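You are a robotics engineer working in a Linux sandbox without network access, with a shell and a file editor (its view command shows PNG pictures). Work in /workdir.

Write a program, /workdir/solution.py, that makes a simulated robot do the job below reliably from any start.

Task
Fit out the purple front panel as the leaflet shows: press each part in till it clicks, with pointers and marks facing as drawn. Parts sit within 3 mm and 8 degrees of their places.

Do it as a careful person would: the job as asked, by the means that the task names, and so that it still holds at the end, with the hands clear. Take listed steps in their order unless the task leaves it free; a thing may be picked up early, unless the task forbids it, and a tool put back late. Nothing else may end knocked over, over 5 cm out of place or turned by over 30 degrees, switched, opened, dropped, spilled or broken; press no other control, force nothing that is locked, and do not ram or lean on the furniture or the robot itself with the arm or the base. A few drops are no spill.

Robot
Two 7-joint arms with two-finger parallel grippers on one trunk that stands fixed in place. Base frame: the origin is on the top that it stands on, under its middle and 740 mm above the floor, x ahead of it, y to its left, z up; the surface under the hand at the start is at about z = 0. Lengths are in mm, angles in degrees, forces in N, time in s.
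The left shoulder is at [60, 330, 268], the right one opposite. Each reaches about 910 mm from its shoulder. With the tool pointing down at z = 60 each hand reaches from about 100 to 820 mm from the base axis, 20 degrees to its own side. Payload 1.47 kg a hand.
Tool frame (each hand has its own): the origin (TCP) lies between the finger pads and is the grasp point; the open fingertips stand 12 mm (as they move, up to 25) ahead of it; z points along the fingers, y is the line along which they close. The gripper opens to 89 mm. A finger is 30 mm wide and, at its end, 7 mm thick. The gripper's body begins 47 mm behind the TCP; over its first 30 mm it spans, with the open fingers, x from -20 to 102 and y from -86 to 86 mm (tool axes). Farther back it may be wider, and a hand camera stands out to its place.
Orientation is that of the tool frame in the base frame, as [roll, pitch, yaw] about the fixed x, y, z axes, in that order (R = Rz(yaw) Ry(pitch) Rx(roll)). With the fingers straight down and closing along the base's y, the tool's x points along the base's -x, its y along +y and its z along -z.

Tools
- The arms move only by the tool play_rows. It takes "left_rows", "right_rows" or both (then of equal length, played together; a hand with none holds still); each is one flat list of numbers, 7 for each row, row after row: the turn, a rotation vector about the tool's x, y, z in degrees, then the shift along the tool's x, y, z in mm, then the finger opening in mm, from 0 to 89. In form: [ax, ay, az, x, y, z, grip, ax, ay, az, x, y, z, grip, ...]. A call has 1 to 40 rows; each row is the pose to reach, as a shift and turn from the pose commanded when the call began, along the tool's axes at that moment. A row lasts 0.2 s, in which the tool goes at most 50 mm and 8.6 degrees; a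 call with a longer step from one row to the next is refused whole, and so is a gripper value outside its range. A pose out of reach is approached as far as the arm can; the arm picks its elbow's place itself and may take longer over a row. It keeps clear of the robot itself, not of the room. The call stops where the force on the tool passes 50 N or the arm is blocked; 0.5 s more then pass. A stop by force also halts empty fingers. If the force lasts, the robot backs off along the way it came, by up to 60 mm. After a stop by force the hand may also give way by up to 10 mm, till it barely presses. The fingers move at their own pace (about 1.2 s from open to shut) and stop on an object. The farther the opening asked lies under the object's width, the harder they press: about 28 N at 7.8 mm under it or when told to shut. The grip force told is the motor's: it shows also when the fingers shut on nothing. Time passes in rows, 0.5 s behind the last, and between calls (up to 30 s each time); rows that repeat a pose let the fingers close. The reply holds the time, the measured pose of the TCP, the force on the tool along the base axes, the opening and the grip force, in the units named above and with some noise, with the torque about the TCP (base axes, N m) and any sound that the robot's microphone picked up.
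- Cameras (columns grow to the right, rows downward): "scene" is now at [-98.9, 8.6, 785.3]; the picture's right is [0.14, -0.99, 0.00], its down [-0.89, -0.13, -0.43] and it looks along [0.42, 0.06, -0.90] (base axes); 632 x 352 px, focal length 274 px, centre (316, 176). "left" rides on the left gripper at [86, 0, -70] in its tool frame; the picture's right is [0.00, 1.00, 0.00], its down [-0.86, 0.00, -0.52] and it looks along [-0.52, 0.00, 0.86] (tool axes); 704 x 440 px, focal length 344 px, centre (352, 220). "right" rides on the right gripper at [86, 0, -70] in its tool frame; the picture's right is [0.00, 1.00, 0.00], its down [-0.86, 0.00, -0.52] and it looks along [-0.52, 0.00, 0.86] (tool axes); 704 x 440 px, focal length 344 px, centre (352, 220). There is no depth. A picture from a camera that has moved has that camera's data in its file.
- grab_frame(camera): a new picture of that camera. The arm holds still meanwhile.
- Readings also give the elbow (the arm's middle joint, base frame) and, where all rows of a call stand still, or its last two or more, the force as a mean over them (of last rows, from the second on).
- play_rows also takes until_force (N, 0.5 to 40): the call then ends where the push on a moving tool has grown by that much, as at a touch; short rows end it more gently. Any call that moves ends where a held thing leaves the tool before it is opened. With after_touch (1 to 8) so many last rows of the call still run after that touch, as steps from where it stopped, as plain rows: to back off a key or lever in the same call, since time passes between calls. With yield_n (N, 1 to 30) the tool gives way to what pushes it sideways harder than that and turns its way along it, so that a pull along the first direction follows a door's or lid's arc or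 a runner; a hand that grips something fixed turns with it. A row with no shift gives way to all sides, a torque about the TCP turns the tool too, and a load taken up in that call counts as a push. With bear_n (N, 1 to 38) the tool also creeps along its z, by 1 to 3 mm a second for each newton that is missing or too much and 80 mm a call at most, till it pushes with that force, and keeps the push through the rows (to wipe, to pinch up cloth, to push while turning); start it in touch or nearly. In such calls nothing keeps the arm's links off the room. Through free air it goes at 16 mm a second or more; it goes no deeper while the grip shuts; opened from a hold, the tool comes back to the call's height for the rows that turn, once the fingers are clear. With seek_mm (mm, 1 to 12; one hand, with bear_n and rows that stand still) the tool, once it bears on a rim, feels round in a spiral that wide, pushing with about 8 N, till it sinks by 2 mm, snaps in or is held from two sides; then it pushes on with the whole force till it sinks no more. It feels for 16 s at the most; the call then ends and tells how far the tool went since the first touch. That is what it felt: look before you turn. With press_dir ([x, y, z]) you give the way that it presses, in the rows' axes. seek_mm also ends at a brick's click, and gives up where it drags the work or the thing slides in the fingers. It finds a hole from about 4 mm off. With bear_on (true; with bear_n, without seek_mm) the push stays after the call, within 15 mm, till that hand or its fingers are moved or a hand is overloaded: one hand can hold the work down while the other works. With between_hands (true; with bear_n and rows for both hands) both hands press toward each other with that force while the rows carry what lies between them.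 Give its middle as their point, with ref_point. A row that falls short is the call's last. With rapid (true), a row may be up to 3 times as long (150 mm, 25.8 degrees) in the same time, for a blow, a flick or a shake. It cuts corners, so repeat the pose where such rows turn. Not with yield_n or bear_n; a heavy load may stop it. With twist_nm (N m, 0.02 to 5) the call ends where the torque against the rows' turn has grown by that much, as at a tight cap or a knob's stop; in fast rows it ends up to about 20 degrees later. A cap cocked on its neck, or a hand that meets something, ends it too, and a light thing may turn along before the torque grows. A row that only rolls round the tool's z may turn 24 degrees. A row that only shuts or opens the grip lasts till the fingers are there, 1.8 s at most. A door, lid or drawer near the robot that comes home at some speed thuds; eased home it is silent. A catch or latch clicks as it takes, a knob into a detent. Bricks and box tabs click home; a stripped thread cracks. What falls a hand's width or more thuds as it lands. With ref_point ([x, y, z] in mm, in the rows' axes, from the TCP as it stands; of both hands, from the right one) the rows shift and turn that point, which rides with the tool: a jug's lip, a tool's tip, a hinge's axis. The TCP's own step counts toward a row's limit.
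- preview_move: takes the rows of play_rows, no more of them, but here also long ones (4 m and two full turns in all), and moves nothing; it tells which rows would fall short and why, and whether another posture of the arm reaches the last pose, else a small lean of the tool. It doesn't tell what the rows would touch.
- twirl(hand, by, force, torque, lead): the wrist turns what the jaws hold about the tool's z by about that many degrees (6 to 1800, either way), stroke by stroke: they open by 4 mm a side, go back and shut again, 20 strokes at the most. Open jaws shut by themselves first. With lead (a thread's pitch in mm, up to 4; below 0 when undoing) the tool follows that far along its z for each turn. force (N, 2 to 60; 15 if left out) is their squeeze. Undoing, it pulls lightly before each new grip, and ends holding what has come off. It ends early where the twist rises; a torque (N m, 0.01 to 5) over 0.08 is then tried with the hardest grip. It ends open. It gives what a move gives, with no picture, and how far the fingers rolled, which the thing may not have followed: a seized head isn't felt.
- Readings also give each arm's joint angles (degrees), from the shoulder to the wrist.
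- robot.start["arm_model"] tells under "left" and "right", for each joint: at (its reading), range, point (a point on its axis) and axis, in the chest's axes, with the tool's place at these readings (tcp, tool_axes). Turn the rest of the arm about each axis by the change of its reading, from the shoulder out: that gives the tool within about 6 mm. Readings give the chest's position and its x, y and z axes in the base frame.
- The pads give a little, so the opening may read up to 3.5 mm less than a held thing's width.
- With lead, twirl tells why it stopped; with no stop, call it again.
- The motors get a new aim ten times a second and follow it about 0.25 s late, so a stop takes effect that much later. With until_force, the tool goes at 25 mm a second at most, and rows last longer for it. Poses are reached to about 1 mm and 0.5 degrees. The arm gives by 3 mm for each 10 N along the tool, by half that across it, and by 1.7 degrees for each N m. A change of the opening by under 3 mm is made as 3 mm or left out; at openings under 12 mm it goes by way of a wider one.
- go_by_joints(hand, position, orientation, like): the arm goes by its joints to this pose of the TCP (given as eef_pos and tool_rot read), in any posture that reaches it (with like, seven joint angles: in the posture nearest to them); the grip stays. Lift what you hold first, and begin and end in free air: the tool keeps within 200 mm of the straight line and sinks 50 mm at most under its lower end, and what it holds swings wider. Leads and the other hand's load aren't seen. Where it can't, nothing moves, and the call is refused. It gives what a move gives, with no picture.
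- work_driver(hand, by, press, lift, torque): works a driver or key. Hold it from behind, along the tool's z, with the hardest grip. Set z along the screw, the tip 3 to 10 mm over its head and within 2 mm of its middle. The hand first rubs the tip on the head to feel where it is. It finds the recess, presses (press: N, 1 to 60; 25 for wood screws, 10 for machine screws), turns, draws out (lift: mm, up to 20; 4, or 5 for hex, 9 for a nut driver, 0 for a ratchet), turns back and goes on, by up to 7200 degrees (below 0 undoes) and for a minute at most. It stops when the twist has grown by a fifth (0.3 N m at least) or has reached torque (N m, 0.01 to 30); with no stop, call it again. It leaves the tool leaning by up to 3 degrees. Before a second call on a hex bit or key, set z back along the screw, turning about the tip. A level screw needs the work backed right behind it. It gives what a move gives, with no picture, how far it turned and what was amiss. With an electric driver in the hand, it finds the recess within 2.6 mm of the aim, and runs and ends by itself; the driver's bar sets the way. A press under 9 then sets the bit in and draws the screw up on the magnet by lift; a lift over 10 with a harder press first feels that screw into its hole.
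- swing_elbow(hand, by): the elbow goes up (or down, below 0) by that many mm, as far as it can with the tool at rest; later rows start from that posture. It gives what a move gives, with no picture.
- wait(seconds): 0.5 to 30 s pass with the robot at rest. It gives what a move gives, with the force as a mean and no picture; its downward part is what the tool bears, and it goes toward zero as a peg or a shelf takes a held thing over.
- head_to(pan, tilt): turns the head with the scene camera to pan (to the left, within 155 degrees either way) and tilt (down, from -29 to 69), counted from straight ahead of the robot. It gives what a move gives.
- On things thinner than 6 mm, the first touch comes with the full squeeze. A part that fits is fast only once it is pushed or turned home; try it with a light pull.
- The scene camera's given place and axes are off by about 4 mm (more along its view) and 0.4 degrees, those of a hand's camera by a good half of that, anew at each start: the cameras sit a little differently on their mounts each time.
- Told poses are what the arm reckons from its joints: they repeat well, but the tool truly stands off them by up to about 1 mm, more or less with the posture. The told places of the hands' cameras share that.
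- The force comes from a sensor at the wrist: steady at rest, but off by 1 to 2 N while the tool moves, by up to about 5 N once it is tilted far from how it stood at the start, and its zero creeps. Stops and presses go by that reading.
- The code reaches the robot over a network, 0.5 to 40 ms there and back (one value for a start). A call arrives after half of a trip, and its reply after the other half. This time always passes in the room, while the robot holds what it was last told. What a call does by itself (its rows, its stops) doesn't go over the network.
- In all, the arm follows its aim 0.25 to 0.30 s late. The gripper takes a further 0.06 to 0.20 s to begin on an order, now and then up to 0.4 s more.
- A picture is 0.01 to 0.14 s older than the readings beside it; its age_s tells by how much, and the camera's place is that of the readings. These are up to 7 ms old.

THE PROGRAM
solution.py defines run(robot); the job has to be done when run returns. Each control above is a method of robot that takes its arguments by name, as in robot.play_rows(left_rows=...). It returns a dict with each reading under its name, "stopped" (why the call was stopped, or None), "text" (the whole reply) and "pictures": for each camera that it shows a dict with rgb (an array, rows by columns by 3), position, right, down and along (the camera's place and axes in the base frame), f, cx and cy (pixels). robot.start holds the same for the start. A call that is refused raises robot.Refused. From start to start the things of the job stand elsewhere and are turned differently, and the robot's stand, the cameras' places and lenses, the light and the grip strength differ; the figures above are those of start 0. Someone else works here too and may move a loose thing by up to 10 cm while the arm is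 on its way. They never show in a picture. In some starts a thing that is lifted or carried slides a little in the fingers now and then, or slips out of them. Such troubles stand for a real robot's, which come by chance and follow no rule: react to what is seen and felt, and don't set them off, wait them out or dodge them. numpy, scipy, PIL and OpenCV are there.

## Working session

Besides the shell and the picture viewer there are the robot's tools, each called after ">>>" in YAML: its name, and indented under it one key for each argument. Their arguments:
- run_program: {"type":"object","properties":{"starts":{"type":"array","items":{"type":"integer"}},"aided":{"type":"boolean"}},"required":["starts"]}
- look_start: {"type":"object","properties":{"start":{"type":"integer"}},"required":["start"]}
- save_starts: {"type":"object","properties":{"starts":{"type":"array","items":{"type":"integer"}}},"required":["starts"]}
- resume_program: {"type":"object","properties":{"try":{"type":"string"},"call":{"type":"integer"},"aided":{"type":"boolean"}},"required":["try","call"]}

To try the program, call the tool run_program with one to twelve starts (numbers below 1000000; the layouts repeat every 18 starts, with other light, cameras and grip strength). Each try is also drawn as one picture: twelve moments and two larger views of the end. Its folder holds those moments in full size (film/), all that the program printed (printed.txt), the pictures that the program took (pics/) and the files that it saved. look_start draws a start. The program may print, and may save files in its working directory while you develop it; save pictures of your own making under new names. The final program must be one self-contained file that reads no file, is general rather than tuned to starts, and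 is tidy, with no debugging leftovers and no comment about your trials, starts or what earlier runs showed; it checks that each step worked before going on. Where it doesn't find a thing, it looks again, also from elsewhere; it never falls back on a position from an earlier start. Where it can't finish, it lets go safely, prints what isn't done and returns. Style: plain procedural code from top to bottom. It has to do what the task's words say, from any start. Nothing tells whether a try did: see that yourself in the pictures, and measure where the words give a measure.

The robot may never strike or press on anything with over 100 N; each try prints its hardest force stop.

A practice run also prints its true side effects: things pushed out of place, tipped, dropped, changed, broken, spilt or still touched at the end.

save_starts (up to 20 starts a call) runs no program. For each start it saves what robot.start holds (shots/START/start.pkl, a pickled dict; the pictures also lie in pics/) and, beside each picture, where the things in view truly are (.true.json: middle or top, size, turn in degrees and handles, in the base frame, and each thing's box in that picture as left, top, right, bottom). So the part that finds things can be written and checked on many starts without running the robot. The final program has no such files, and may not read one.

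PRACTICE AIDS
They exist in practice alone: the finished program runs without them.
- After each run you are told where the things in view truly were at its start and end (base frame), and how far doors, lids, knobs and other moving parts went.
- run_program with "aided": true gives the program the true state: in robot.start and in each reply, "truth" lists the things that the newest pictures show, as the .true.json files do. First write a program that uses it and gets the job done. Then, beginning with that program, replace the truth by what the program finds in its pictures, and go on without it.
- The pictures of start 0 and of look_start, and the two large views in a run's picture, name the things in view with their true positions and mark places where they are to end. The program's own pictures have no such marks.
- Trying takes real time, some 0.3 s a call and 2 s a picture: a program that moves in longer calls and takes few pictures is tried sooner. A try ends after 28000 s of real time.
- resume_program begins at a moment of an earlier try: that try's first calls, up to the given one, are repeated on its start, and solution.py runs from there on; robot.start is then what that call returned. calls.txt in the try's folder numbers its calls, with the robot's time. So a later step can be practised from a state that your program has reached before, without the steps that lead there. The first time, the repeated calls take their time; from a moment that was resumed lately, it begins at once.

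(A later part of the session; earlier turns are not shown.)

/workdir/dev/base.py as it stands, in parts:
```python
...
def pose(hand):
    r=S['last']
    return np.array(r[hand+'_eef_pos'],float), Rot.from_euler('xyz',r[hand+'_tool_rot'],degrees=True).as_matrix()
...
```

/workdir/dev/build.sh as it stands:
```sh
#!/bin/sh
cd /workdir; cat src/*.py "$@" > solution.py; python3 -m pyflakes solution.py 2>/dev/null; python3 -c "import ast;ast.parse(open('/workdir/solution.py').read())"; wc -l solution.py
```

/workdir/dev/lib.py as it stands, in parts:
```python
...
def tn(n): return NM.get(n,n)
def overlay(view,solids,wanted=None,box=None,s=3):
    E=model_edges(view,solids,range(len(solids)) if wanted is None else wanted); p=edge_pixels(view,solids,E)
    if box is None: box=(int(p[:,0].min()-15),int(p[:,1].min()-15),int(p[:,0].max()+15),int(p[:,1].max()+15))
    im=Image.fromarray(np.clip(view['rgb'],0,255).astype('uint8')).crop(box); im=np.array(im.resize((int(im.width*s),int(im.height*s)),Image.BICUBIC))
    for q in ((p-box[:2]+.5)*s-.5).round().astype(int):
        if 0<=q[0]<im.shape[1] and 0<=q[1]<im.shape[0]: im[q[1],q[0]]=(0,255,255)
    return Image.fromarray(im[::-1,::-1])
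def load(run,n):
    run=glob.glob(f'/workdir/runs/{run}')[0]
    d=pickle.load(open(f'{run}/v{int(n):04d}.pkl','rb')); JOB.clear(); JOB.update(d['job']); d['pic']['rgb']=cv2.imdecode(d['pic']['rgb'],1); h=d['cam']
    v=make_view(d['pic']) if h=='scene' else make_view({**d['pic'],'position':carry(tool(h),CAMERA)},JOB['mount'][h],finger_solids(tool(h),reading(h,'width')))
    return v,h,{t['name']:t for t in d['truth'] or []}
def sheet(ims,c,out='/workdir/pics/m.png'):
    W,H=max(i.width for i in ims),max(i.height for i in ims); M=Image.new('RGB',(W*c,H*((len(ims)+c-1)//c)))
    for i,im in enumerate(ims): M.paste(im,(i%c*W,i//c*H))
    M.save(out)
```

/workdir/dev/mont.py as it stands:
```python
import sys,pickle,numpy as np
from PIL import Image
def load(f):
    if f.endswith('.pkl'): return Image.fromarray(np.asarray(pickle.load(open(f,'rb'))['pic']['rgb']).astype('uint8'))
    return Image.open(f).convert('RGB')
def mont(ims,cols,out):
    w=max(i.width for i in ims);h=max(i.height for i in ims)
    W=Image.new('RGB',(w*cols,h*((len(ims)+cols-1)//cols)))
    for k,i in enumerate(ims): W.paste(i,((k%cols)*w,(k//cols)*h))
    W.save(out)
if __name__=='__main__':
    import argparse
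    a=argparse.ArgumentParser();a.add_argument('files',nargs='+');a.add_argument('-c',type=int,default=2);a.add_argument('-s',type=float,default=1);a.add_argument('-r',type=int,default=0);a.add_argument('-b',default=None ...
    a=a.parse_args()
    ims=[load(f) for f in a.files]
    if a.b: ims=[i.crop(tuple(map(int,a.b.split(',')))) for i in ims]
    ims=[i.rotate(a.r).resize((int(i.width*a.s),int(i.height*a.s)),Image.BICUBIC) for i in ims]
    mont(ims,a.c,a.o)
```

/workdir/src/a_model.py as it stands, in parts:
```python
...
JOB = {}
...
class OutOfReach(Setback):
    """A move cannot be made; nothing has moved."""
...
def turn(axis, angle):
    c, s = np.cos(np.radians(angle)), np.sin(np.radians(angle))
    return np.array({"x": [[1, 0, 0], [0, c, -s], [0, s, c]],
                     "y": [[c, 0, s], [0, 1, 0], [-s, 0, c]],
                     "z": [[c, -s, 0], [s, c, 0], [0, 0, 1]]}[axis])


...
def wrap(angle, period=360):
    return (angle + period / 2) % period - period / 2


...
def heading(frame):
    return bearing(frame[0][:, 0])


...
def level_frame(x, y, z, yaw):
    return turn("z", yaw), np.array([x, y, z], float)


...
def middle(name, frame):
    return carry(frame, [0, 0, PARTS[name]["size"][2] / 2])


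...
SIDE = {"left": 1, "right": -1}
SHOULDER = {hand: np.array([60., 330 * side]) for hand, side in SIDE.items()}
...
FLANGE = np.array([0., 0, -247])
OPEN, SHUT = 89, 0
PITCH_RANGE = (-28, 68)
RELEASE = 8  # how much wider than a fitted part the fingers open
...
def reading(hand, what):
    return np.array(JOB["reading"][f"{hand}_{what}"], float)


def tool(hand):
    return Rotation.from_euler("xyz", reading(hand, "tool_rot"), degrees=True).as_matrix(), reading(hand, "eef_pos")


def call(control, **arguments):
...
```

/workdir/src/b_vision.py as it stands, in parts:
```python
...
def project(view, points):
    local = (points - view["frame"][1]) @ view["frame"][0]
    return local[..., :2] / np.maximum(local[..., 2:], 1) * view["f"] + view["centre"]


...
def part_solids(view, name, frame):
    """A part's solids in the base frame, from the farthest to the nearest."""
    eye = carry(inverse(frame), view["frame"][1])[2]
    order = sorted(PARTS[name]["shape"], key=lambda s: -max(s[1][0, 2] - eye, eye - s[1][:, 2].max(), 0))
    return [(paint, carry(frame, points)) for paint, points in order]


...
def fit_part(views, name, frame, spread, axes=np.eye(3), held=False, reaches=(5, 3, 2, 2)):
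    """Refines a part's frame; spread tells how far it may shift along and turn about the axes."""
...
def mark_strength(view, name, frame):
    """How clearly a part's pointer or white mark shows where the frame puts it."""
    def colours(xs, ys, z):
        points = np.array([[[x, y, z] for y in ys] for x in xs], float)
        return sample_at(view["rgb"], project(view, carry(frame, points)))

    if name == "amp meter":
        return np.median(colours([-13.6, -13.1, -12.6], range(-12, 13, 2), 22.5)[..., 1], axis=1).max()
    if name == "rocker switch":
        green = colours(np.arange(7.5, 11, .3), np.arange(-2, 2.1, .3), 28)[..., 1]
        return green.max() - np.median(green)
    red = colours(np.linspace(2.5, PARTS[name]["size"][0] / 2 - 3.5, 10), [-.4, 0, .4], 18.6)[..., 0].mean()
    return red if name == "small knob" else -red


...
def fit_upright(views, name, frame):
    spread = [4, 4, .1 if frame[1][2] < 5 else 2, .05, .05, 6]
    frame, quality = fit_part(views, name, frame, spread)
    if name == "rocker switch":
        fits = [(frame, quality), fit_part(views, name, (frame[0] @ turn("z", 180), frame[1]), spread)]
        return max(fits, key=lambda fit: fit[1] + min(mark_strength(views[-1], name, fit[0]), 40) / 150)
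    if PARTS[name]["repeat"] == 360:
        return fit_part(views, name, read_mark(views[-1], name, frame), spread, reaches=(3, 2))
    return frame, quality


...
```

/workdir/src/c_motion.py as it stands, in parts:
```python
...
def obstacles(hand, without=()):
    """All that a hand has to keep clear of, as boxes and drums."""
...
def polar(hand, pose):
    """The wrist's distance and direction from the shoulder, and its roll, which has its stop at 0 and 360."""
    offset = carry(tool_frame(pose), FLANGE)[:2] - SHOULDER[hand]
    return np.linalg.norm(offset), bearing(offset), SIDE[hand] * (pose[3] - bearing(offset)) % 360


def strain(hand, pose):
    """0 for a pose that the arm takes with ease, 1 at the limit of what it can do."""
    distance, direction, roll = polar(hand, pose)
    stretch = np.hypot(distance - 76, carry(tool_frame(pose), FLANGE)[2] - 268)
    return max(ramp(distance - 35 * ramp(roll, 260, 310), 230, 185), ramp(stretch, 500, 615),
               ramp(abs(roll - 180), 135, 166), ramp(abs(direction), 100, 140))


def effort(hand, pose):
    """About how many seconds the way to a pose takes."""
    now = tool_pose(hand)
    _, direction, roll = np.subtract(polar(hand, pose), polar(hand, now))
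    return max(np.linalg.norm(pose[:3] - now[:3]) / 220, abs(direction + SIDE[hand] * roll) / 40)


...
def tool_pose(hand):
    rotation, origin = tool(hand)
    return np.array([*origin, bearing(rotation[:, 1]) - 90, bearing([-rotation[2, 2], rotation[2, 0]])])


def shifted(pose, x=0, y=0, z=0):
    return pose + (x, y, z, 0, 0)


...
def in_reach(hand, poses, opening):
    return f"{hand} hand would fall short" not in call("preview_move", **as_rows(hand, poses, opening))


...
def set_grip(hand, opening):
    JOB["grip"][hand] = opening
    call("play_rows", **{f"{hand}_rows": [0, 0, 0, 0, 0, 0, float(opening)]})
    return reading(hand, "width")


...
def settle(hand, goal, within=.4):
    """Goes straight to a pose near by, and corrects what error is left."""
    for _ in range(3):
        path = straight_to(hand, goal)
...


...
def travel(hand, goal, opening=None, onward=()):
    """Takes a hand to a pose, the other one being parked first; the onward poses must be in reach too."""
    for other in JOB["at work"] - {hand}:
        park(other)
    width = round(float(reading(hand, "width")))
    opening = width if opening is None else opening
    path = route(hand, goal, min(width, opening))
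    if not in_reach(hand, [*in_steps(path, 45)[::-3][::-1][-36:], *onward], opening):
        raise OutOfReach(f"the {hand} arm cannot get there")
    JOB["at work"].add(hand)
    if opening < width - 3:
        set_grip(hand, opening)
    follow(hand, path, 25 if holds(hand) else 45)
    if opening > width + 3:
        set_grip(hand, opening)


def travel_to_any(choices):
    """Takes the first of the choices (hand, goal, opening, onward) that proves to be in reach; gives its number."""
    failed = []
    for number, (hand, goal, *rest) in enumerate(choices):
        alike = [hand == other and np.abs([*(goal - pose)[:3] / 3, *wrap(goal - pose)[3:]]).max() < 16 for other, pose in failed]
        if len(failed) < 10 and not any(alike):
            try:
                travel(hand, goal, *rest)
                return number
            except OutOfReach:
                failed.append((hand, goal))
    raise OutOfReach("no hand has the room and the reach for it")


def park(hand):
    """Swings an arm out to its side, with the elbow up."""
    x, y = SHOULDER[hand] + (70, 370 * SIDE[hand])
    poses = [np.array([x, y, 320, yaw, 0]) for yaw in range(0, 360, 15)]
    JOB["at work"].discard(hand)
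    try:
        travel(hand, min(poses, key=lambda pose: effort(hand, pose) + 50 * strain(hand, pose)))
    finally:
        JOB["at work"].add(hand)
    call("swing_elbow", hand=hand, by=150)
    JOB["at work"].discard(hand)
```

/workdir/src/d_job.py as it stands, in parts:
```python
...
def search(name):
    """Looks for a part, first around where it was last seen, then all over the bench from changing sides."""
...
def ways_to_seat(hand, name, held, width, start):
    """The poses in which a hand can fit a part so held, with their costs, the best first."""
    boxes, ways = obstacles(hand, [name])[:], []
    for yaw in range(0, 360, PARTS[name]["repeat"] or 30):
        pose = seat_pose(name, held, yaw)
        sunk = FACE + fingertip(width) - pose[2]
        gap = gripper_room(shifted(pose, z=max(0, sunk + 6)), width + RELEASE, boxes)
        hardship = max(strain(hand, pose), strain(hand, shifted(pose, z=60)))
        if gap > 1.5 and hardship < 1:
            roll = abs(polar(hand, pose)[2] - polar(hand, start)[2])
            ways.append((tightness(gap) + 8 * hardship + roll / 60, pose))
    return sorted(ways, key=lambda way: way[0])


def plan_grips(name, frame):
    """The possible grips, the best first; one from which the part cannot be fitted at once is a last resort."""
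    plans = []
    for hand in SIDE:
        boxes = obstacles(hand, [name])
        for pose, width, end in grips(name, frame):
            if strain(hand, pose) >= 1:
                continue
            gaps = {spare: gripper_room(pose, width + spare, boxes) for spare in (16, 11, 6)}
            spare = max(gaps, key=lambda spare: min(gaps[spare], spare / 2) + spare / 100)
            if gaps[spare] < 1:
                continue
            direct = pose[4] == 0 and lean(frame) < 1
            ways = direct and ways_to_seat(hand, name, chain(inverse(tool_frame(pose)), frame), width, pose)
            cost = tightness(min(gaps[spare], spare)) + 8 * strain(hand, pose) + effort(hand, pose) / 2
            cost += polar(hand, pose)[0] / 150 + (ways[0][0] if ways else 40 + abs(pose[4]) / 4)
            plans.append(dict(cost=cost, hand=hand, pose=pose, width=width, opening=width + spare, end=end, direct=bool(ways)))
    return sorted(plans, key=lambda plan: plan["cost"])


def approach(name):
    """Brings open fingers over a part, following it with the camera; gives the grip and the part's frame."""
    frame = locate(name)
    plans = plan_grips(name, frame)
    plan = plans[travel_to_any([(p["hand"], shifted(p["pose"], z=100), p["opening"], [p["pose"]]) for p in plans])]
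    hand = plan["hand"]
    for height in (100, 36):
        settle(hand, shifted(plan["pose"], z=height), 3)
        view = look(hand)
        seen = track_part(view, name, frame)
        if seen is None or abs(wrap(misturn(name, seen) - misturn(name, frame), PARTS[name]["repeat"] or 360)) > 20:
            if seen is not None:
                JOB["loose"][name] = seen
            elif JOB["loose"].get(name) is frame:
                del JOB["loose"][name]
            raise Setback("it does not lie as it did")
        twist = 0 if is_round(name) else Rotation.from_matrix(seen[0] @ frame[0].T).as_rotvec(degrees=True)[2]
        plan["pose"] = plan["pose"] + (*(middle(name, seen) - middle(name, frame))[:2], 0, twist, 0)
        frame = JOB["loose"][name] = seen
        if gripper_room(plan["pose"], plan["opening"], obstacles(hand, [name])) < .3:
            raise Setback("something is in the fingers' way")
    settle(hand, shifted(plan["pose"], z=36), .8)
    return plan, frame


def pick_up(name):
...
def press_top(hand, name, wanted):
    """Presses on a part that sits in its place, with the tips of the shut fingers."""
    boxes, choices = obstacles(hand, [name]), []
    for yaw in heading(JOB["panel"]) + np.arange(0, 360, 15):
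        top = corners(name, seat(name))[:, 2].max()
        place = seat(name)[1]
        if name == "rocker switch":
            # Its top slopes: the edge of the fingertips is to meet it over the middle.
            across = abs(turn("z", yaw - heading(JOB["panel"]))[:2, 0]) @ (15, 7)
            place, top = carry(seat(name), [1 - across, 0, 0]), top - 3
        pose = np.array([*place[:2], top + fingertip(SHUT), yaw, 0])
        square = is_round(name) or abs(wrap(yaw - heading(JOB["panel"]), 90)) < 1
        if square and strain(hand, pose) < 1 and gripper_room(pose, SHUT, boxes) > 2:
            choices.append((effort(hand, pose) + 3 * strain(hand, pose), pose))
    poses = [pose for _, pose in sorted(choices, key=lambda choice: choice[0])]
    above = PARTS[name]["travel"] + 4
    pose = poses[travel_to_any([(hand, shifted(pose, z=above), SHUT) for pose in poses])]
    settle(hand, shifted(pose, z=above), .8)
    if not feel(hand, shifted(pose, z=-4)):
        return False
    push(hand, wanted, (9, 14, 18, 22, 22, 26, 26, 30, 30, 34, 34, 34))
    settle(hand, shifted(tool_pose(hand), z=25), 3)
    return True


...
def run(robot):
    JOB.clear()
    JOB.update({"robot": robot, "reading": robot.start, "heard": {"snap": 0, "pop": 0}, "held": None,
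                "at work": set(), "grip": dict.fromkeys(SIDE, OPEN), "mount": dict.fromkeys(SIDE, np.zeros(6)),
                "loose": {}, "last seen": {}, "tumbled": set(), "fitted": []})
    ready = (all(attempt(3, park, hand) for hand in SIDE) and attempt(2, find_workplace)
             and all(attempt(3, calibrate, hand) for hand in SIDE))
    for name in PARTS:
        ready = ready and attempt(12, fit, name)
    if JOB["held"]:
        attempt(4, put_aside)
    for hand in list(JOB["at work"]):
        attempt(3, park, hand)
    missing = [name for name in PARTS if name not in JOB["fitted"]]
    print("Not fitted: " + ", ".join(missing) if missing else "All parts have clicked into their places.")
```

```bash
cd /workdir && cat > dev/ed.py <<'E'
def sub(f,a,b):
    f='/workdir/'+f
    s=open(f).read(); assert s.count(a)==1,(f,a,s.count(a)); open(f,'w').write(s.replace(a,b))
A,B,C,D='src/a_model.py','src/b_vision.py','src/c_motion.py','src/d_job.py'
E
cd dev; python3 - <<'E'
from ed import *
sub(C,'''    if opening > width + 3:
        set_grip(hand, opening)
''','''    if abs(reading(hand, "joint angles")[4]) > 25 + abs(goal[4]):
        call("swing_elbow", hand=hand, by=150)
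    if opening > width + 3:
        set_grip(hand, opening)
''')
sub(C,'''def travel_to_any(choices):''','''def count_alike(hand, pose, earlier):
    """How many of the earlier (hand, pose) pairs are nearly this one."""
    return sum(hand == other and np.abs([*(pose - old)[:3] / 3, *wrap(pose - old)[3:]]).max() < 16 for other, old in earlier)


def travel_to_any(choices):''')
sub(C,'''        alike = [hand == other and np.abs([*(goal - pose)[:3] / 3, *wrap(goal - pose)[3:]]).max() < 16 for other, pose in failed]
        if len(failed) < 10 and not any(alike):''','''        if len(failed) < 16 and not count_alike(hand, goal, failed):''')
sub(C,'''    """Swings an arm out to its side, with the elbow up."""
    x, y = SHOULDER[hand] + (70, 370 * SIDE[hand])
    poses = [np.array([x, y, 320, yaw, 0]) for yaw in range(0, 360, 15)]
    JOB["at work"].discard(hand)
    try:
        travel(hand, min(poses, key=lambda pose: effort(hand, pose) + 50 * strain(hand, pose)))
    finally:
        JOB["at work"].add(hand)
    call("swing_elbow", hand=hand, by=150)
    JOB["at work"].discard(hand)
''','''    """Swings an arm out to its side and untwists it there."""
    x, y = SHOULDER[hand] + (70, 370 * SIDE[hand])
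    poses = [np.array([x, y, 320, yaw, 0]) for yaw in range(0, 360, 20)]
    travel_to_any([(hand, pose) for pose in sorted(poses, key=lambda pose: effort(hand, pose) + 50 * strain(hand, pose))])
    call("go_by_joints", hand=hand, position=reading(hand, "eef_pos").tolist(), orientation=reading(hand, "tool_rot").tolist(),
         like=[*RESTING_JOINTS, float(polar(hand, tool_pose(hand))[2] - 180)])
    JOB["at work"].remove(hand)
''')
sub(A,'''OPEN, SHUT = 89, 0
''','''RESTING_JOINTS = (-79, -20, 0, 122, 0, 78)  # out to the side, with the elbow up
OPEN, SHUT = 89, 0
''')
sub(D,'''            cost += polar(hand, pose)[0] / 150 + (ways[0][0] if ways else 40 + abs(pose[4]) / 4)
''','''            cost += polar(hand, pose)[0] / 150 + (ways[0][0] if ways else 40 + abs(pose[4]) / 4)
            cost += 25 * count_alike(hand, pose, JOB["grips tried"])
''')
sub(D,'''    hand = plan["hand"]
    for height in (100, 36):''','''    hand = plan["hand"]
    JOB["grips tried"].append((hand, plan["pose"]))
    for height in (100, 36):''')
sub(D,'''    settle(hand, shifted(plan["pose"], z=36), .8)
    return plan, frame''','''    settle(hand, shifted(plan["pose"], z=36), .8)
    if not in_reach(hand, [plan["pose"]], plan["opening"]):
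        raise OutOfReach("the hand cannot get down to it")
    return plan, frame''')
sub(D,'''"tumbled": set(), "fitted": []})''','''"tumbled": set(), "grips tried": [], "fitted": []})''')
sub(D,"obstacles(hand, [name])[:], []","obstacles(hand, [name]), []")
E
cd ..; dev/build.sh dev/debug.py
```

```text
1486 solution.py
```

>>> run_program:
  starts: [3,4,5,6,7,8]
  aided: true

```text
start 3: the program ran to its end; ended at 497 s after 396 calls; force stops 0; side effects: none; picture: runs/014_start3/film.png
truly, at the start (base frame, mm): black cable socket middle [264.0, 172.0, 16.0], turned 175.0 degrees; black dust cap middle [421.0, 181.0, 10.0], turned 129.0 degrees; red cable socket middle [412.0, -254.0, 16.0], turned -109.0 degrees; red dust cap middle [311.0, -302.0, 10.0], turned 105.0 degrees; yellow pilot lamp middle [316.0, -397.0, 14.0], turned 138.0 degrees; large knob middle [108.0, -91.0, 9.0], turned 180.0 degrees; small knob middle [174.0, -286.0, 9.0], turned 47.0 degrees; rocker switch middle [516.0, -281.0, 15.0], turned 155.0 degrees; amp meter middle [271.0, 55.0, 12.0], turned -144.0 degrees; vent grille middle [323.0, 190.0, 8.0], turned 91.0 degrees; front panel middle [345.0, -95.0, 30.0], turned -90.0 degrees; leaflet middle [613.0, -23.0, 133.0], turned -86.0 degrees
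truly, at the end (base frame, mm): black cable socket middle [266.0, -55.0, 36.0], turned 138.0 degrees; black dust cap middle [266.0, -55.0, 53.0], turned 84.0 degrees; red cable socket middle [266.0, -135.0, 36.0], turned -79.0 degrees; red dust cap middle [266.0, -135.0, 53.0], turned 136.0 degrees; large knob middle [381.0, -48.0, 50.0], turned -89.0 degrees; small knob middle [381.0, -101.0, 50.0], turned -90.0 degrees; rocker switch middle [381.0, -148.0, 37.0], turned -89.0 degrees; amp meter middle [433.0, -50.0, 36.0], turned -90.0 degrees; vent grille middle [320.0, -95.0, 39.0], turned 90.0 degrees
fit rocker switch - it does not lie as it did
fit rocker switch - it does not lie as it did
fit rocker switch - it does not lie as it did
fit rocker switch - it does not lie as it did
fit rocker switch - it needs another grip
fit small knob - it needs another grip
All parts have clicked into their places.

start 4: the program ran to its end; ended at 436 s after 354 calls; force stops 0; side effects: none; picture: runs/014_start4/film.png
truly, at the start (base frame, mm): black cable socket middle [382.0, 299.0, 16.0], turned 106.0 degrees; red cable socket middle [423.0, -150.0, 16.0], turned 17.0 degrees; red dust cap middle [197.0, -77.0, 10.0], turned -172.0 degrees; green pilot lamp middle [181.0, 144.0, 14.0], turned 5.0 degrees; yellow pilot lamp middle [491.0, 78.0, 14.0], turned 157.0 degrees; large knob middle [288.0, -107.0, 9.0], turned 64.0 degrees; small knob middle [420.0, -70.0, 9.0], turned -109.0 degrees; rocker switch middle [269.0, -33.0, 15.0], turned -27.0 degrees; amp meter middle [460.0, 254.0, 12.0], turned 108.0 degrees; vent grille middle [290.0, 323.0, 8.0], turned 98.0 degrees; leaflet middle [627.0, 142.0, 133.0], turned -89.0 degrees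; front panel middle [345.0, 105.0, 30.0], turned -90.0 degrees; snubber capacitor middle [395.0, 695.0, 13.0], turned -105.0 degrees; terminal boot middle [255.0, 645.0, 14.0], turned -10.0 degrees
truly, at the end (base frame, mm): black cable socket middle [265.0, 145.0, 36.0], turned 76.0 degrees; black dust cap middle [265.0, 145.0, 53.0], turned 173.0 degrees; red cable socket middle [266.0, 65.0, 36.0], turned 47.0 degrees; red dust cap middle [266.0, 65.0, 54.0], turned -173.0 degrees; green pilot lamp middle [434.0, 97.0, 38.0], turned -10.0 degrees; yellow pilot lamp middle [435.0, 52.0, 38.0], turned 157.0 degrees; large knob middle [380.0, 152.0, 50.0], turned -90.0 degrees; small knob middle [380.0, 99.0, 50.0], turned -90.0 degrees; rocker switch middle [381.0, 52.0, 37.0], turned -90.0 degrees; amp meter middle [432.0, 150.0, 36.0], turned -90.0 degrees; vent grille middle [319.0, 105.0, 39.0], turned 90.0 degrees
fit black cap - it needs another grip
All parts have clicked into their places.

start 5: the program ran to its end; ended at 463 s after 354 calls; force stops 0; side effects: none; picture: runs/014_start5/film.png
truly, at the start (base frame, mm): black cable socket middle [351.0, 282.0, 16.0], turned -49.0 degrees; black dust cap middle [108.0, -109.0, 10.0], turned 144.0 degrees; red cable socket middle [355.0, -226.0, 16.0], turned -53.0 degrees; red dust cap middle [31.0, -152.0, 10.0], turned 106.0 degrees; green pilot lamp middle [281.0, -345.0, 14.0], turned 156.0 degrees; yellow pilot lamp middle [91.0, -54.0, 14.0], turned 138.0 degrees; large knob middle [112.0, 2.0, 9.0], turned -46.0 degrees; small knob middle [240.0, -393.0, 9.0], turned -174.0 degrees; rocker switch middle [258.0, -208.0, 15.0], turned 164.0 degrees; amp meter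 middle [354.0, 192.0, 12.0], turned 16.0 degrees; vent grille middle [66.0, 199.0, 8.0], turned 47.0 degrees; leaflet middle [576.0, -65.0, 133.0], turned -90.0 degrees; front panel middle [295.0, -45.0, 30.0], turned -90.0 degrees
truly, at the end (base frame, mm): black cable socket middle [216.0, -5.0, 36.0], turned -108.0 degrees; black dust cap middle [216.0, -5.0, 53.0], turned 159.0 degrees; red cable socket middle [216.0, -85.0, 36.0], turned -8.0 degrees; red dust cap middle [215.0, -85.0, 54.0], turned 135.0 degrees; green pilot lamp middle [385.0, -53.0, 38.0], turned -159.0 degrees; yellow pilot lamp middle [385.0, -98.0, 38.0], turned 92.0 degrees; large knob middle [331.0, 2.0, 50.0], turned -91.0 degrees; small knob middle [331.0, -51.0, 50.0], turned -88.0 degrees; rocker switch middle [331.0, -98.0, 37.0], turned -90.0 degrees; amp meter middle [383.0, 0.0, 36.0], turned -90.0 degrees; vent grille middle [270.0, -45.0, 39.0], turned 90.0 degrees; finned heatsink middle [265.0, 775.0, 33.0], turned -90.0 degrees
fit vent grille - it needs another grip
All parts have clicked into their places.

start 6: the program ran to its end; ended at 458 s after 363 calls; force stops 0; side effects: none; picture: runs/014_start6/film.png
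truly, at the start (base frame, mm): black cable socket middle [310.0, 142.0, 16.0], turned -147.0 degrees; black dust cap middle [360.0, 367.0, 10.0], turned -108.0 degrees; red cable socket middle [317.0, -325.0, 16.0], turned 147.0 degrees; red dust cap middle [234.0, -278.0, 10.0], turned 101.0 degrees; green pilot lamp middle [260.0, -163.0, 14.0], turned -130.0 degrees; yellow pilot lamp middle [240.0, -207.0, 14.0], turned 49.0 degrees; large knob middle [446.0, -137.0, 9.0], turned -57.0 degrees; small knob middle [148.0, 46.0, 9.0], turned -67.0 degrees; rocker switch middle [428.0, -204.0, 15.0], turned -116.0 degrees; amp meter middle [125.0, 195.0, 12.0], turned -101.0 degrees; vent grille middle [367.0, 227.0, 8.0], turned 17.0 degrees; front panel middle [345.0, 5.0, 30.0], turned -90.0 degrees; leaflet middle [629.0, -14.0, 133.0], turned -89.0 degrees
truly, at the end (base frame, mm): black cable socket middle [266.0, 45.0, 36.0], turned -162.0 degrees; black dust cap middle [266.0, 45.0, 53.0], turned -168.0 degrees; red cable socket middle [266.0, -35.0, 36.0], turned -153.0 degrees; red dust cap middle [266.0, -35.0, 53.0], turned 116.0 degrees; large knob middle [381.0, 52.0, 50.0], turned -90.0 degrees; small knob middle [381.0, -1.0, 50.0], turned -92.0 degrees; rocker switch middle [381.0, -48.0, 37.0], turned -90.0 degrees; amp meter middle [433.0, 50.0, 36.0], turned -90.0 degrees; vent grille middle [320.0, 5.0, 39.0], turned -90.0 degrees
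fit amp meter - it needs another grip
All parts have clicked into their places.

start 7: the program ran to its end; ended at 473 s after 376 calls; force stops 0; side effects: none; picture: runs/014_start7/film.png
truly, at the start (base frame, mm): black cable socket middle [171.0, 91.0, 16.0], turned 137.0 degrees; black dust cap middle [192.0, 250.0, 10.0], turned -81.0 degrees; red cable socket middle [348.0, -317.0, 16.0], turned -120.0 degrees; red dust cap middle [427.0, -183.0, 10.0], turned 66.0 degrees; green pilot lamp middle [362.0, -180.0, 14.0], turned 94.0 degrees; large knob middle [364.0, 218.0, 9.0], turned 136.0 degrees; small knob middle [260.0, -299.0, 9.0], turned -173.0 degrees; rocker switch middle [309.0, -197.0, 15.0], turned 111.0 degrees; amp meter middle [80.0, 159.0, 12.0], turned -172.0 degrees; vent grille middle [459.0, 225.0, 8.0], turned 101.0 degrees; front panel middle [345.0, 5.0, 30.0], turned -90.0 degrees; leaflet middle [619.0, 6.0, 133.0], turned -87.0 degrees
truly, at the end (base frame, mm): black cable socket middle [266.0, 45.0, 36.0], turned 122.0 degrees; black dust cap middle [266.0, 45.0, 53.0], turned -132.0 degrees; red cable socket middle [266.0, -35.0, 36.0], turned -75.0 degrees; red dust cap middle [266.0, -35.0, 53.0], turned 96.0 degrees; green pilot lamp middle [435.0, -3.0, 38.0], turned 108.0 degrees; large knob middle [381.0, 52.0, 50.0], turned -91.0 degrees; small knob middle [381.0, -1.0, 50.0], turned -86.0 degrees; rocker switch middle [381.0, -48.0, 37.0], turned -90.0 degrees; amp meter middle [433.0, 50.0, 36.0], turned -90.0 degrees; vent grille middle [320.0, 5.0, 39.0], turned 90.0 degrees
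fit amp meter - it needs another grip
fit black cap - it needs another grip
All parts have clicked into their places.

start 8: the program ran to its end; ended at 488 s after 399 calls; force stops 0; side effects: none; picture: runs/014_start8/film.png
truly, at the start (base frame, mm): black cable socket middle [213.0, 164.0, 16.0], turned -75.0 degrees; black dust cap middle [194.0, 333.0, 10.0], turned 128.0 degrees; red cable socket middle [189.0, -287.0, 16.0], turned -18.0 degrees; red dust cap middle [91.0, -191.0, 10.0], turned -84.0 degrees; green pilot lamp middle [273.0, -132.0, 14.0], turned 66.0 degrees; yellow pilot lamp middle [281.0, -204.0, 14.0], turned -104.0 degrees; large knob middle [328.0, 331.0, 9.0], turned -89.0 degrees; small knob middle [338.0, -133.0, 9.0], turned -79.0 degrees; rocker switch middle [392.0, 119.0, 15.0], turned -86.0 degrees; amp meter middle [17.0, 218.0, 12.0], turned -62.0 degrees; vent grille middle [310.0, 208.0, 8.0], turned 57.0 degrees; leaflet middle [521.0, -14.0, 133.0], turned -90.0 degrees; front panel middle [245.0, 5.0, 30.0], turned -90.0 degrees
truly, at the end (base frame, mm): black cable socket middle [166.0, 45.0, 36.0], turned -75.0 degrees; black dust cap middle [166.0, 45.0, 53.0], turned 101.0 degrees; red cable socket middle [165.0, -35.0, 36.0], turned 67.0 degrees; red dust cap middle [165.0, -35.0, 53.0], turned -4.0 degrees; green pilot lamp middle [335.0, -3.0, 38.0], turned 81.0 degrees; yellow pilot lamp middle [335.0, -48.0, 38.0], turned -89.0 degrees; large knob middle [281.0, 52.0, 50.0], turned -91.0 degrees; small knob middle [281.0, -1.0, 50.0], turned -88.0 degrees; rocker switch middle [281.0, -48.0, 37.0], turned -90.0 degrees; amp meter middle [333.0, 50.0, 36.0], turned -90.0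 degrees; vent grille middle [220.0, 5.0, 39.0], turned -90.0 degrees; finned heatsink middle [215.0, 825.0, 33.0], turned -90.0 degrees
fit red socket - it needs another grip
fit amp meter - it needs another grip
fit red cap - it needs another grip
fit black cap - it needs another grip
All parts have clicked into their places.
```

```bash
cd /workdir && cat > dev/summ.py <<'E'
import sys,glob,re
for run in sorted(sum((glob.glob('/workdir/runs/'+a) for a in sys.argv[1:]),[])):
    out=[];cur=''
    for l in open(run+'/log.txt'):
        l=re.sub(r'\s+',' ',l)
        if 'seek_mm' in l: cur+='S'
        if ' snap' in l:
            f=re.search(r'F \[([^\]]*)\] w ([\d.]+)',l); cur+='%s%.0f'%('t' if float(f[2])<3 else 'g',float(f[1].split()[2]))
        for w in ('pop','thud','crack'):
            if ' '+w in l: cur+='!'+w
        if 'PREVIEW' in l: cur+='p'
        if 'RAISED' in l and 'fit ' in l: cur+='[%s@%s]'%(re.search(r"\(.(.{0,22})",l)[1].replace('it needs another grip','regrip').strip("')"),l.split()[0])
        if 'DONE' in l: out.append(''.join(w[0] for w in l.split('fit ')[1].split()[:2])+':'+cur); cur=''
        if 'calibrate' in l and cur: out.append('cal:'+cur); cur=''
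    print(run.split('/')[-1],' '.join(out),cur)
E
python3 dev/summ.py '014*'; sed 's/  */ /g' runs/014_start3/log.txt | awk '/vent grille DONE/{f=1} f' | head -60 | grep -v picture | cut -c1-260
```

```text
014_start3 rs:g15 bs:Sg21 vg:t21 rs:[it does not lie as it @132][it does not lie as it @135][it does not lie as it @140][it does not lie as it @144][regrip@153]St21 am:St18 yl:g15 gl:g15 sk:[regrip@289]g16 lk:g14 rc:g14 bc:g11 
014_start4 cal:pp rs:g12 bs:g12 vg:t22 rs:t17 am:t20 yl:Sg13 gl:g15 sk:Sg17 lk:g18 rc:g11 bc:[regrip@322]g14 
014_start5 rs:g12 bs:g12 vg:[regrip@103]St22 rs:St18 am:t18 yl:g14 gl:g16 sk:g16 lk:g17 rc:g8 bc:g12 
014_start6 rs:g19 bs:g12 vg:t20 rs:St15 am:[regrip@169]t18 yl:g14 gl:g15 sk:g15 lk:g17 rc:ppg14 bc:g13 
014_start7 rs:g17 bs:g22 vg:t17 rs:t17 am:[regrip@163]t22 yl:g15 gl:g15 sk:g13 lk:g18 rc:g14 bc:[regrip@344]g14 
014_start8 rs:[regrip@48]g12 bs:g12 vg:t21 rs:t15 am:[regrip@178]t21 yl:g14 gl:g16 sk:g14 lk:g16 rc:[regrip@327]g13 bc:[regrip@368]g12 
 125 171.9 fit vent grille DONE real 209
 125 171.9 plan_grips rocker switch 23 [{'cost': np.float64(10.585879499021463), 'hand': 'right', 'pose': array([ 517. , -281.6, 34.8, 65. , 0. ]), 'width': 25, 'opening': 41, 'end': np.float64(-0.0010864358543695486), 'direct': True}]
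 128 178.3 swing l 0 {'by': 150} [ 132.1 700.2 318.2 -220.3 0. ] F [ 0. -0.1 0.2] w 0.0 [ -50. -22. -24. 122. -9. 79. -111.]
 128 178.3 travel left [ 132.1 700.2 318.2 -220.3 0. ] q [ -50. -22. -24. 122. -9. 79. -111.]
 129 179.5 go_by l 0 {'position': [132.1, 700.2, 318.2], 'orientation': [179.9, 0.0, -40.3], 'like': [-79, -20, 0, 122, 0, 78, -119.27906151910634]} [ 131.8 700.1 318.2 -220.3 -0.1] F [0.1 0.2 0.3] w 0.0 [ -75. -20. -3. 122. -1. 78. -118.]
 131 183.1 travel right [ 517. -281.5 135. 65. -0.1] q [-43. 8. 50. 127. -8. 48. 127.]
 132 183.1 find_parts rocker switch [ 516.3 -281.1 -0. ] h65.0 l0 q0.73;
 132 183.1 track_part rocker switch [ 516.3 -281.1 -0.1] h65.0 l0
 132 183.1 pick_up RAISED Setback('it does not lie as it did')
 132 183.1 fit RAISED Setback('it does not lie as it did')
 132 183.1 plan_grips rocker switch 23 [{'cost': np.float64(41.36115442263345), 'hand': 'right', 'pose': array([ 516.3, -281.1, 34.8, 65. , 0. ]), 'width': 25, 'opening': 41, 'end': np.float64(-0.000516808043927923), 'direct': True}]
 134 184.5 travel right [ 516.9 -281.7 135. 64.9 -0.1] q [-43. 8. 50. 127. -8. 48. 127.]
 135 184.5 find_parts rocker switch [ 516.2 -280.9 0. ] h-115.0 l0 q0.84;
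 135 184.5 track_part rocker switch [ 516.3 -280.8 -0.1] h-115.0 l0
 135 184.5 pick_up RAISED Setback('it does not lie as it did')
 135 184.5 fit RAISED Setback('it does not lie as it did')
 135 184.5 plan_grips rocker switch 23 [{'cost': np.float64(48.02603836422654), 'hand': 'right', 'pose': array([ 513.7, -286.2, 33.8, 65. , -20. ]), 'width': 25, 'opening': 41, 'end': np.float64(-19.999917562533955), 'direct': False}]
 137 186.5 travel right [ 513.1 -285.6 133.8 65.1 -19.7] q [-51. 1. 51. 136. 28. 38. 93.]
 138 186.5 find_parts rocker switch [ 516.2 -280.2 0. ] h-115.0 l0 q0.80;
 138 186.5 track_part rocker switch [ 516.2 -280.2 -0.1] h-115.0 l0
 140 188.3 find_parts rocker switch [ 516.4 -279.9 0. ] h65.0 l0 q0.63;
 140 188.3 track_part rocker switch [ 516.4 -279.9 -0. ] h65.0 l0
 140 188.3 pick_up RAISED Setback('it does not lie as it did')
 140 188.3 fit RAISED Setback('it does not lie as it did')
 140 188.3 plan_grips rocker switch 23 [{'cost': np.float64(51.001947978989215), 'hand': 'right', 'pose': array([ 511.1, -277.4, 33.5, 155. , 20. ]), 'width': 32, 'opening': 48, 'end': np.float64(19.995219760329274), 'direct': False}]
 143 192.9 travel right [ 511.8 -278. 133.7 -205.4 19.8] q [-49. -6. 59. 144. -15. 24. 48.]
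 144 192.9 find_parts rocker switch [ 516.1 -280.5 -0. ] h-115.1 l0 q0.73;
 144 192.9 track_part rocker switch [ 516. -280.5 -0. ] h-115.1 l0
 144 192.9 pick_up RAISED Setback('it does not lie as it did')
 144 192.9 fit RAISED Setback('it does not lie as it did')
 144 192.9 plan_grips rocker switch 23 [{'cost': np.float64(53.04361231989174), 'hand': 'right', 'pose': array([ 510.8, -278. , 33.5, -25.1, -20. ]), 'width': 32, 'opening': 48, 'end': np.float64(-19.995754235109732), 'direct': False}]
 147 199.3 travel right [ 510.7 -277.4 132.6 -25. -19.9] q [ -21. -4. 30. 143. -23. 25. -126.]
 148 199.3 find_parts rocker switch [ 517.1 -280.9 -0. ] h-115.0 l0 q0.86;
 148 199.3 track_part rocker switch [ 517.1 -280.9 -0.1] h-114.9 l0
 150 200.8 find_parts rocker switch [ 517.3 -281. -0. ] h-115.1 l0 q0.79;
 150 200.8 track_part rocker switch [ 517.4 -281. -0.1] h-115.1 l0
 152 203.8 play_ r 10 {'until_force': 4} [ 511.7 -278.8 33.6 -25.2 -19.9] F [ 0. -0.3 -0.4] w 48.3 
 153 205.1 pick_up rocker switch False [ 517.3 -281.2 -0.1] h-115.1 l0 in hand [ 5.8 0.1 33.8] w 31.9 28.1
 153 205.1 fit RAISED Setback('it needs another grip')
 157 212.7 swing r 0 {'by': 150} [300.2 163.4 105.2 19.9 -19.7] F [-0.1 -0.2 -0.4] w 31.9 [ 46. 19. 22. 120. -39. 35. -103.]
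 157 212.7 travel right [300.2 163.4 105.2 19.9 -19.7] q [ 46. 19. 22. 120. -39. 35. -103.]
 158 212.7 find_parts
 160 217.8 play_ r 18 {'until_force': 3} [299.9 162.4 33.7 19.9 -20.3] F [-0.2 0.2 0.3] w 31.9 TOUCH 
 162 219.9 put_aside
 162 219.9 plan_grips rocker switch 72 [{'cost': np.float64(9.841612821945667), 'hand': 'left', 'pose': array([305.7, 164.6, 34.6, 19.7, 0. ]), 'width': 32, 'opening': 48, 'end': np.float64(0.0), 'direct': True}]
 165 226.7 travel right [ 130.4 -699.6 322.9 -140.1 -0.4] q [-22. -30. -44. 120. -21. 83. -99.]
 166 228.5 go_by r 0 {'position': [130.4, -699.6, 322.9], 'orientation': [-179.8, 0.4, 39.9], 'like': [-79, -20, 0, 122, 0, 78, -118.88437867114858]} [ 130.4 -699.8 322.4 -139.9 -0.7] F [ 0. 0. -0.1] w 47.9 [ -76. -20. -3. 122. -2. 78. -118.]
 169 234.6 swing l 0 {'by': 150} [306.6 165.4 134.5 19.7 -0.2] F [0.3 0.1 0.2] w 0.0 [ 27. -27. 7. 159. 4. 48. -130.]
 170 237.0 travel left [306.4 164.8 134.3 19.7 -0.1] q [ 27. -27. 8. 159. 4. 48. -130.]
 171 237.0 find_parts rocker switch [304.9 165. -0. ] h-70.2 l0 q0.84; black cap [421.9 181.6 -0. ] h-0.5 l0 q0.94;
 171 237.0 track_part rocker switch [304.9 165. -0. ] h-70.2 l0
```

```bash
cd /workdir/dev && cat > t20.py <<'E'
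from lib import *
ims=[]; n='rocker switch'
for c in (132,135,138,140,144,150):
    v,h,T=load('014_start3',c); f=level_frame(516.3,-281,0,-115); sp=[4,4,.1,.05,.05,6]
    fits=[fit_part([v],n,(f[0]@turn('z',a),f[1]),sp) for a in (0,180)]
    print(c,[(round(q,2),round(float(mark_strength(v,n,g)))) for g,q in fits])
    p=project(v,middle(n,f)).astype(int); ims.append(overlay(v,part_solids(v,n,fits[0][0]),None,(p[0]-60,p[1]-60,p[0]+60,p[1]+60),2.5))
sheet(ims,3)
E
python3 t20.py
```

```text
132 [(np.float64(0.97), 4), (np.float64(0.84), 28)]
135 [(np.float64(0.97), 40), (np.float64(0.83), 19)]
138 [(np.float64(0.95), 75), (np.float64(0.8), 13)]
140 [(np.float64(0.89), 3), (np.float64(0.7), 121)]
144 [(np.float64(0.81), 45), (np.float64(0.77), 3)]
150 [(np.float64(0.87), 50), (np.float64(0.62), 8)]
```

View /workdir/pics/m.png

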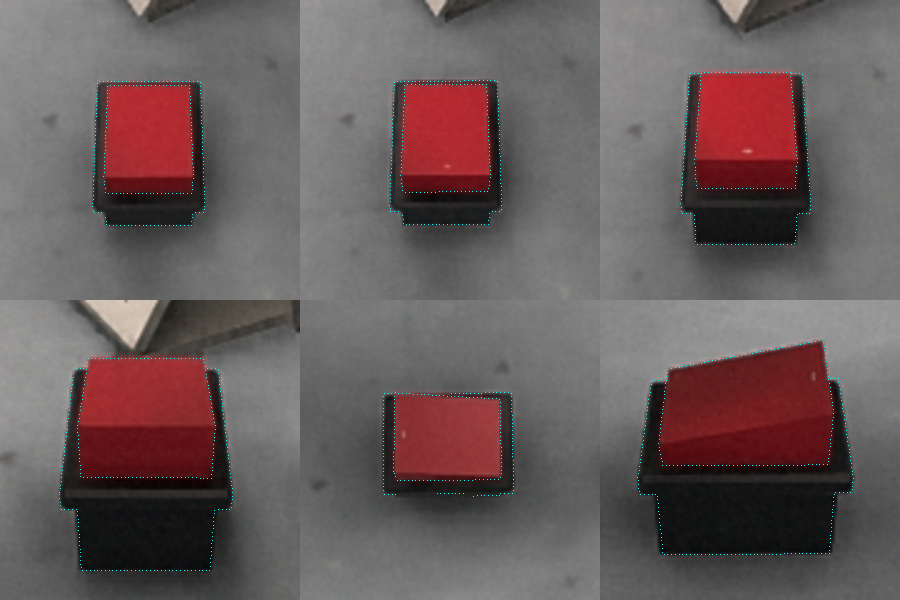

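```bash
cd /workdir/dev && cat >> lib.py <<'E'
def pics(pattern):
    for f in sorted(glob.glob(f'/workdir/runs/{pattern}/v*.pkl')):
        yield f.split('/')[-2],int(f[-8:-4]),pickle.load(open(f,'rb'))
def logged(pattern,word):
    for f in sorted(glob.glob(f'/workdir/runs/{pattern}/log.txt')):
        for l in open(f):
            if word in l and 'RAISED' not in l and os.path.exists(f[:-7]+'v%04d.pkl'%int(l.split()[0])): yield f.split('/')[-2],int(l.split()[0]),l
def true_frame(n,T):
    t=T[tn(n)]; return level_frame(*t['centre'][:2],t['centre'][2]-PARTS[n]['size'][2]/2 if t['centre'][2]>20 else 0,t['yaw']+90)
E
cat > t21.py <<'E'
from lib import *
n='rocker switch'
for word in ('track_part rocker','pick_up rocker'):
  for run,c,l in logged(sys.argv[1],word):
    v,h,T=load(run,c)
    if tn(n) not in T: continue
    f=true_frame(n,T)
    if 'track' in word: fits=[fit_part([v],n,(f[0]@turn('z',a),f[1]),[4,4,.1,.05,.05,6]) for a in (0,180)]
    else: fits=[fit_part([v],n,(f[0]@turn('z',a),f[1]),[2,1,.05,.05,.05,2],tool(h)[0],True,(7,4,3,2,2)) for a in (0,180)]
    print(run[2:].replace('_start','/'),c,'z%.0f a%.0f'%(tool(h)[1][2],wrap(tool_pose(h)[3]-heading(f))),'%.2f %.2f'%(fits[0][1],fits[0][1]-fits[1][1]),end=' | ')
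  print()
E
python3 t21.py '01[24]*'
```

```text
2/1 110 z134 a0 0.87 0.18 | 2/1 112 z72 a1 0.96 0.14 | 2/1 129 z134 a90 0.91 0.12 | 2/1 131 z70 a90 0.91 0.24 | 2/2 158 z130 a90 0.99 0.02 | 2/2 160 z66 a90 0.98 0.11 | 2/2 172 z135 a89 0.95 0.13 | 2/2 174 z70 a89 0.93 0.26 | 4/3 132 z135 a-180 0.97 0.13 | 4/3 135 z135 a180 0.97 0.14 | 4/3 138 z134 a-180 0.95 0.15 | 4/3 140 z69 a-180 0.89 0.18 | 4/3 144 z134 a-90 0.81 0.04 | 4/3 148 z133 a90 0.93 0.18 | 4/3 150 z70 a90 0.87 0.25 | 4/3 171 z134 a90 0.91 0.14 | 4/3 173 z70 a90 0.89 0.22 | 4/4 130 z133 a1 0.87 0.19 | 4/4 132 z71 a1 0.90 0.11 | 4/5 146 z135 a-90 0.89 0.12 | 4/5 148 z70 a-90 0.88 0.26 | 4/6 132 z135 a90 0.93 0.13 | 4/6 134 z70 a90 0.91 0.25 | 4/7 129 z134 a-89 0.93 0.11 | 4/7 131 z70 a-90 0.91 0.24 | 4/8 145 z136 a0 0.87 0.17 | 4/8 147 z71 a1 0.95 0.13 | 
2/1 117 z35 a0 0.84 0.23 | 2/1 134 z36 a90 0.72 0.24 | 2/2 180 z35 a90 0.83 0.25 | 4/3 178 z35 a90 0.71 0.19 | 4/4 136 z35 a-0 0.75 0.16 | 4/5 152 z35 a-90 0.71 0.23 | 4/6 138 z35 a90 0.84 0.28 | 4/7 135 z35 a-90 0.81 0.26 | 4/8 151 z35 a-1 0.89 0.25 | 
```

```bash
cd /workdir/dev && python3 - <<'E'
from ed import *
sub(B,'''    if name == "rocker switch":
        green = colours(np.arange(7.5, 11, .3), np.arange(-2, 2.1, .3), 28)[..., 1]
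        return green.max() - np.median(green)
''','')
sub(B,'''fit[1] + min(mark_strength(views[-1], name, fit[0]), 40) / 150)''','''fit[1])''')
E
cat > t22.py <<'E'
from lib import *
import re
last=None
for run,c,d in pics(sys.argv[1]):
    T={t['name']:t for t in d['truth'] or []}
    for l in open(f'/workdir/runs/{run}/log.txt'):
        if int(l.split()[0])==c and 'RAISED' not in l:
            n=None
            if 'aim_at_seat' in l and 'knob' in d['job']['held']['name']: n=d['job']['held']['name']; k='seat'
            m=re.search(r'(pick_up|track_part) (\w+ knob)',l)
            if m: n=m[2]; k=m[1][:4]
            if n and n in T and ' h' in l:
                hd=float(re.findall(r' h(-?[\d.]+)',l)[-1])
                if (run,n)!=last: print('\n',run,n,end=': '); last=run,n
                print(k,c,'%.1f'%wrap(hd-T[n]['yaw']-90),'(%d)'%(T[n]['yaw']+90) if k=='seat' else '',end=' | ')
E
python3 t22.py '014*'
```

```text
 014_start3 small knob: trac 283 2.5  | trac 285 3.2  | trac 299 0.9  | trac 301 3.0  | pick 305 3.9  | seat 308 0.6 (-4) | seat 312 1.1 (0) | 
 014_start3 large knob: trac 323 -0.9  | trac 325 -1.6  | pick 331 -2.0  | seat 334 -1.2 (1) | seat 338 -1.7 (1) | 
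 014_start4 small knob: trac 241 0.1  | trac 243 0.1  | pick 247 0.1  | seat 250 -0.7 (0) | seat 256 -0.3 (0) | 
 014_start4 large knob: trac 267 -0.1  | trac 269 -0.1  | pick 273 -0.3  | seat 277 -0.5 (1) | seat 282 0.2 (0) | 
 014_start5 small knob: trac 256 -0.8  | trac 258 -2.6  | pick 262 -2.7  | seat 266 -2.6 (2) | seat 271 -3.2 (3) | 
 014_start5 large knob: trac 281 0.2  | trac 283 0.2  | pick 287 0.4  | seat 290 0.6 (0) | seat 295 1.0 (-1) | 
 014_start6 small knob: trac 264 1.3  | trac 266 3.7  | pick 271 3.2  | seat 274 6.0 (-3) | seat 278 2.9 (-7) | 
 014_start6 large knob: trac 290 -0.2  | trac 292 -0.4  | pick 296 -0.2  | seat 299 0.4 (0) | seat 304 -1.1 (0) | 
 014_start7 small knob: trac 257 -1.2  | trac 259 -3.1  | pick 263 -2.7  | seat 267 -4.7 (3) | seat 272 -3.6 (4) | 
 014_start7 large knob: trac 285 -0.7  | trac 287 -0.3  | pick 292 0.0  | seat 296 0.7 (0) | seat 299 0.5 (-1) | 
 014_start8 small knob: trac 268 -1.8  | trac 270 -3.0  | pick 274 -3.2  | seat 277 -1.3 (3) | seat 282 -3.4 (2) | 
 014_start8 large knob: trac 295 0.1  | trac 297 0.4  | pick 301 0.4  | seat 304 1.0 (-1) | seat 307 0.7 (0) | 
```

```bash
cd /workdir/dev && cat > t23.py <<'E'
from lib import *
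ims=[]; n='small knob'
for a in sys.argv[1:]:
    run,c=a.split(':'); v,h,T=load('014_start'+run,c); f=true_frame(n,T); held=JOB['held'] is not None or reading(h,'width')<22
    f=fit_part([v],n,f,[4,4,2 if f[1][2] else .1,.05,.05,.001],held=held,reaches=(9,6,4,2,2))[0]
    p=project(v,middle(n,f)).astype(int); r=int(16*344/np.linalg.norm(f[1]-v['frame'][1])); ims.append(overlay(v,part_solids(v,n,f),[2,3],(p[0]-r,p[1]-r,p[0]+r,p[1]+r),150/r))
sheet(ims,4)
E
python3 t23.py 3:285 3:305 5:258 5:271 6:266 6:274 7:267 4:250
```

```text
(no output)
```

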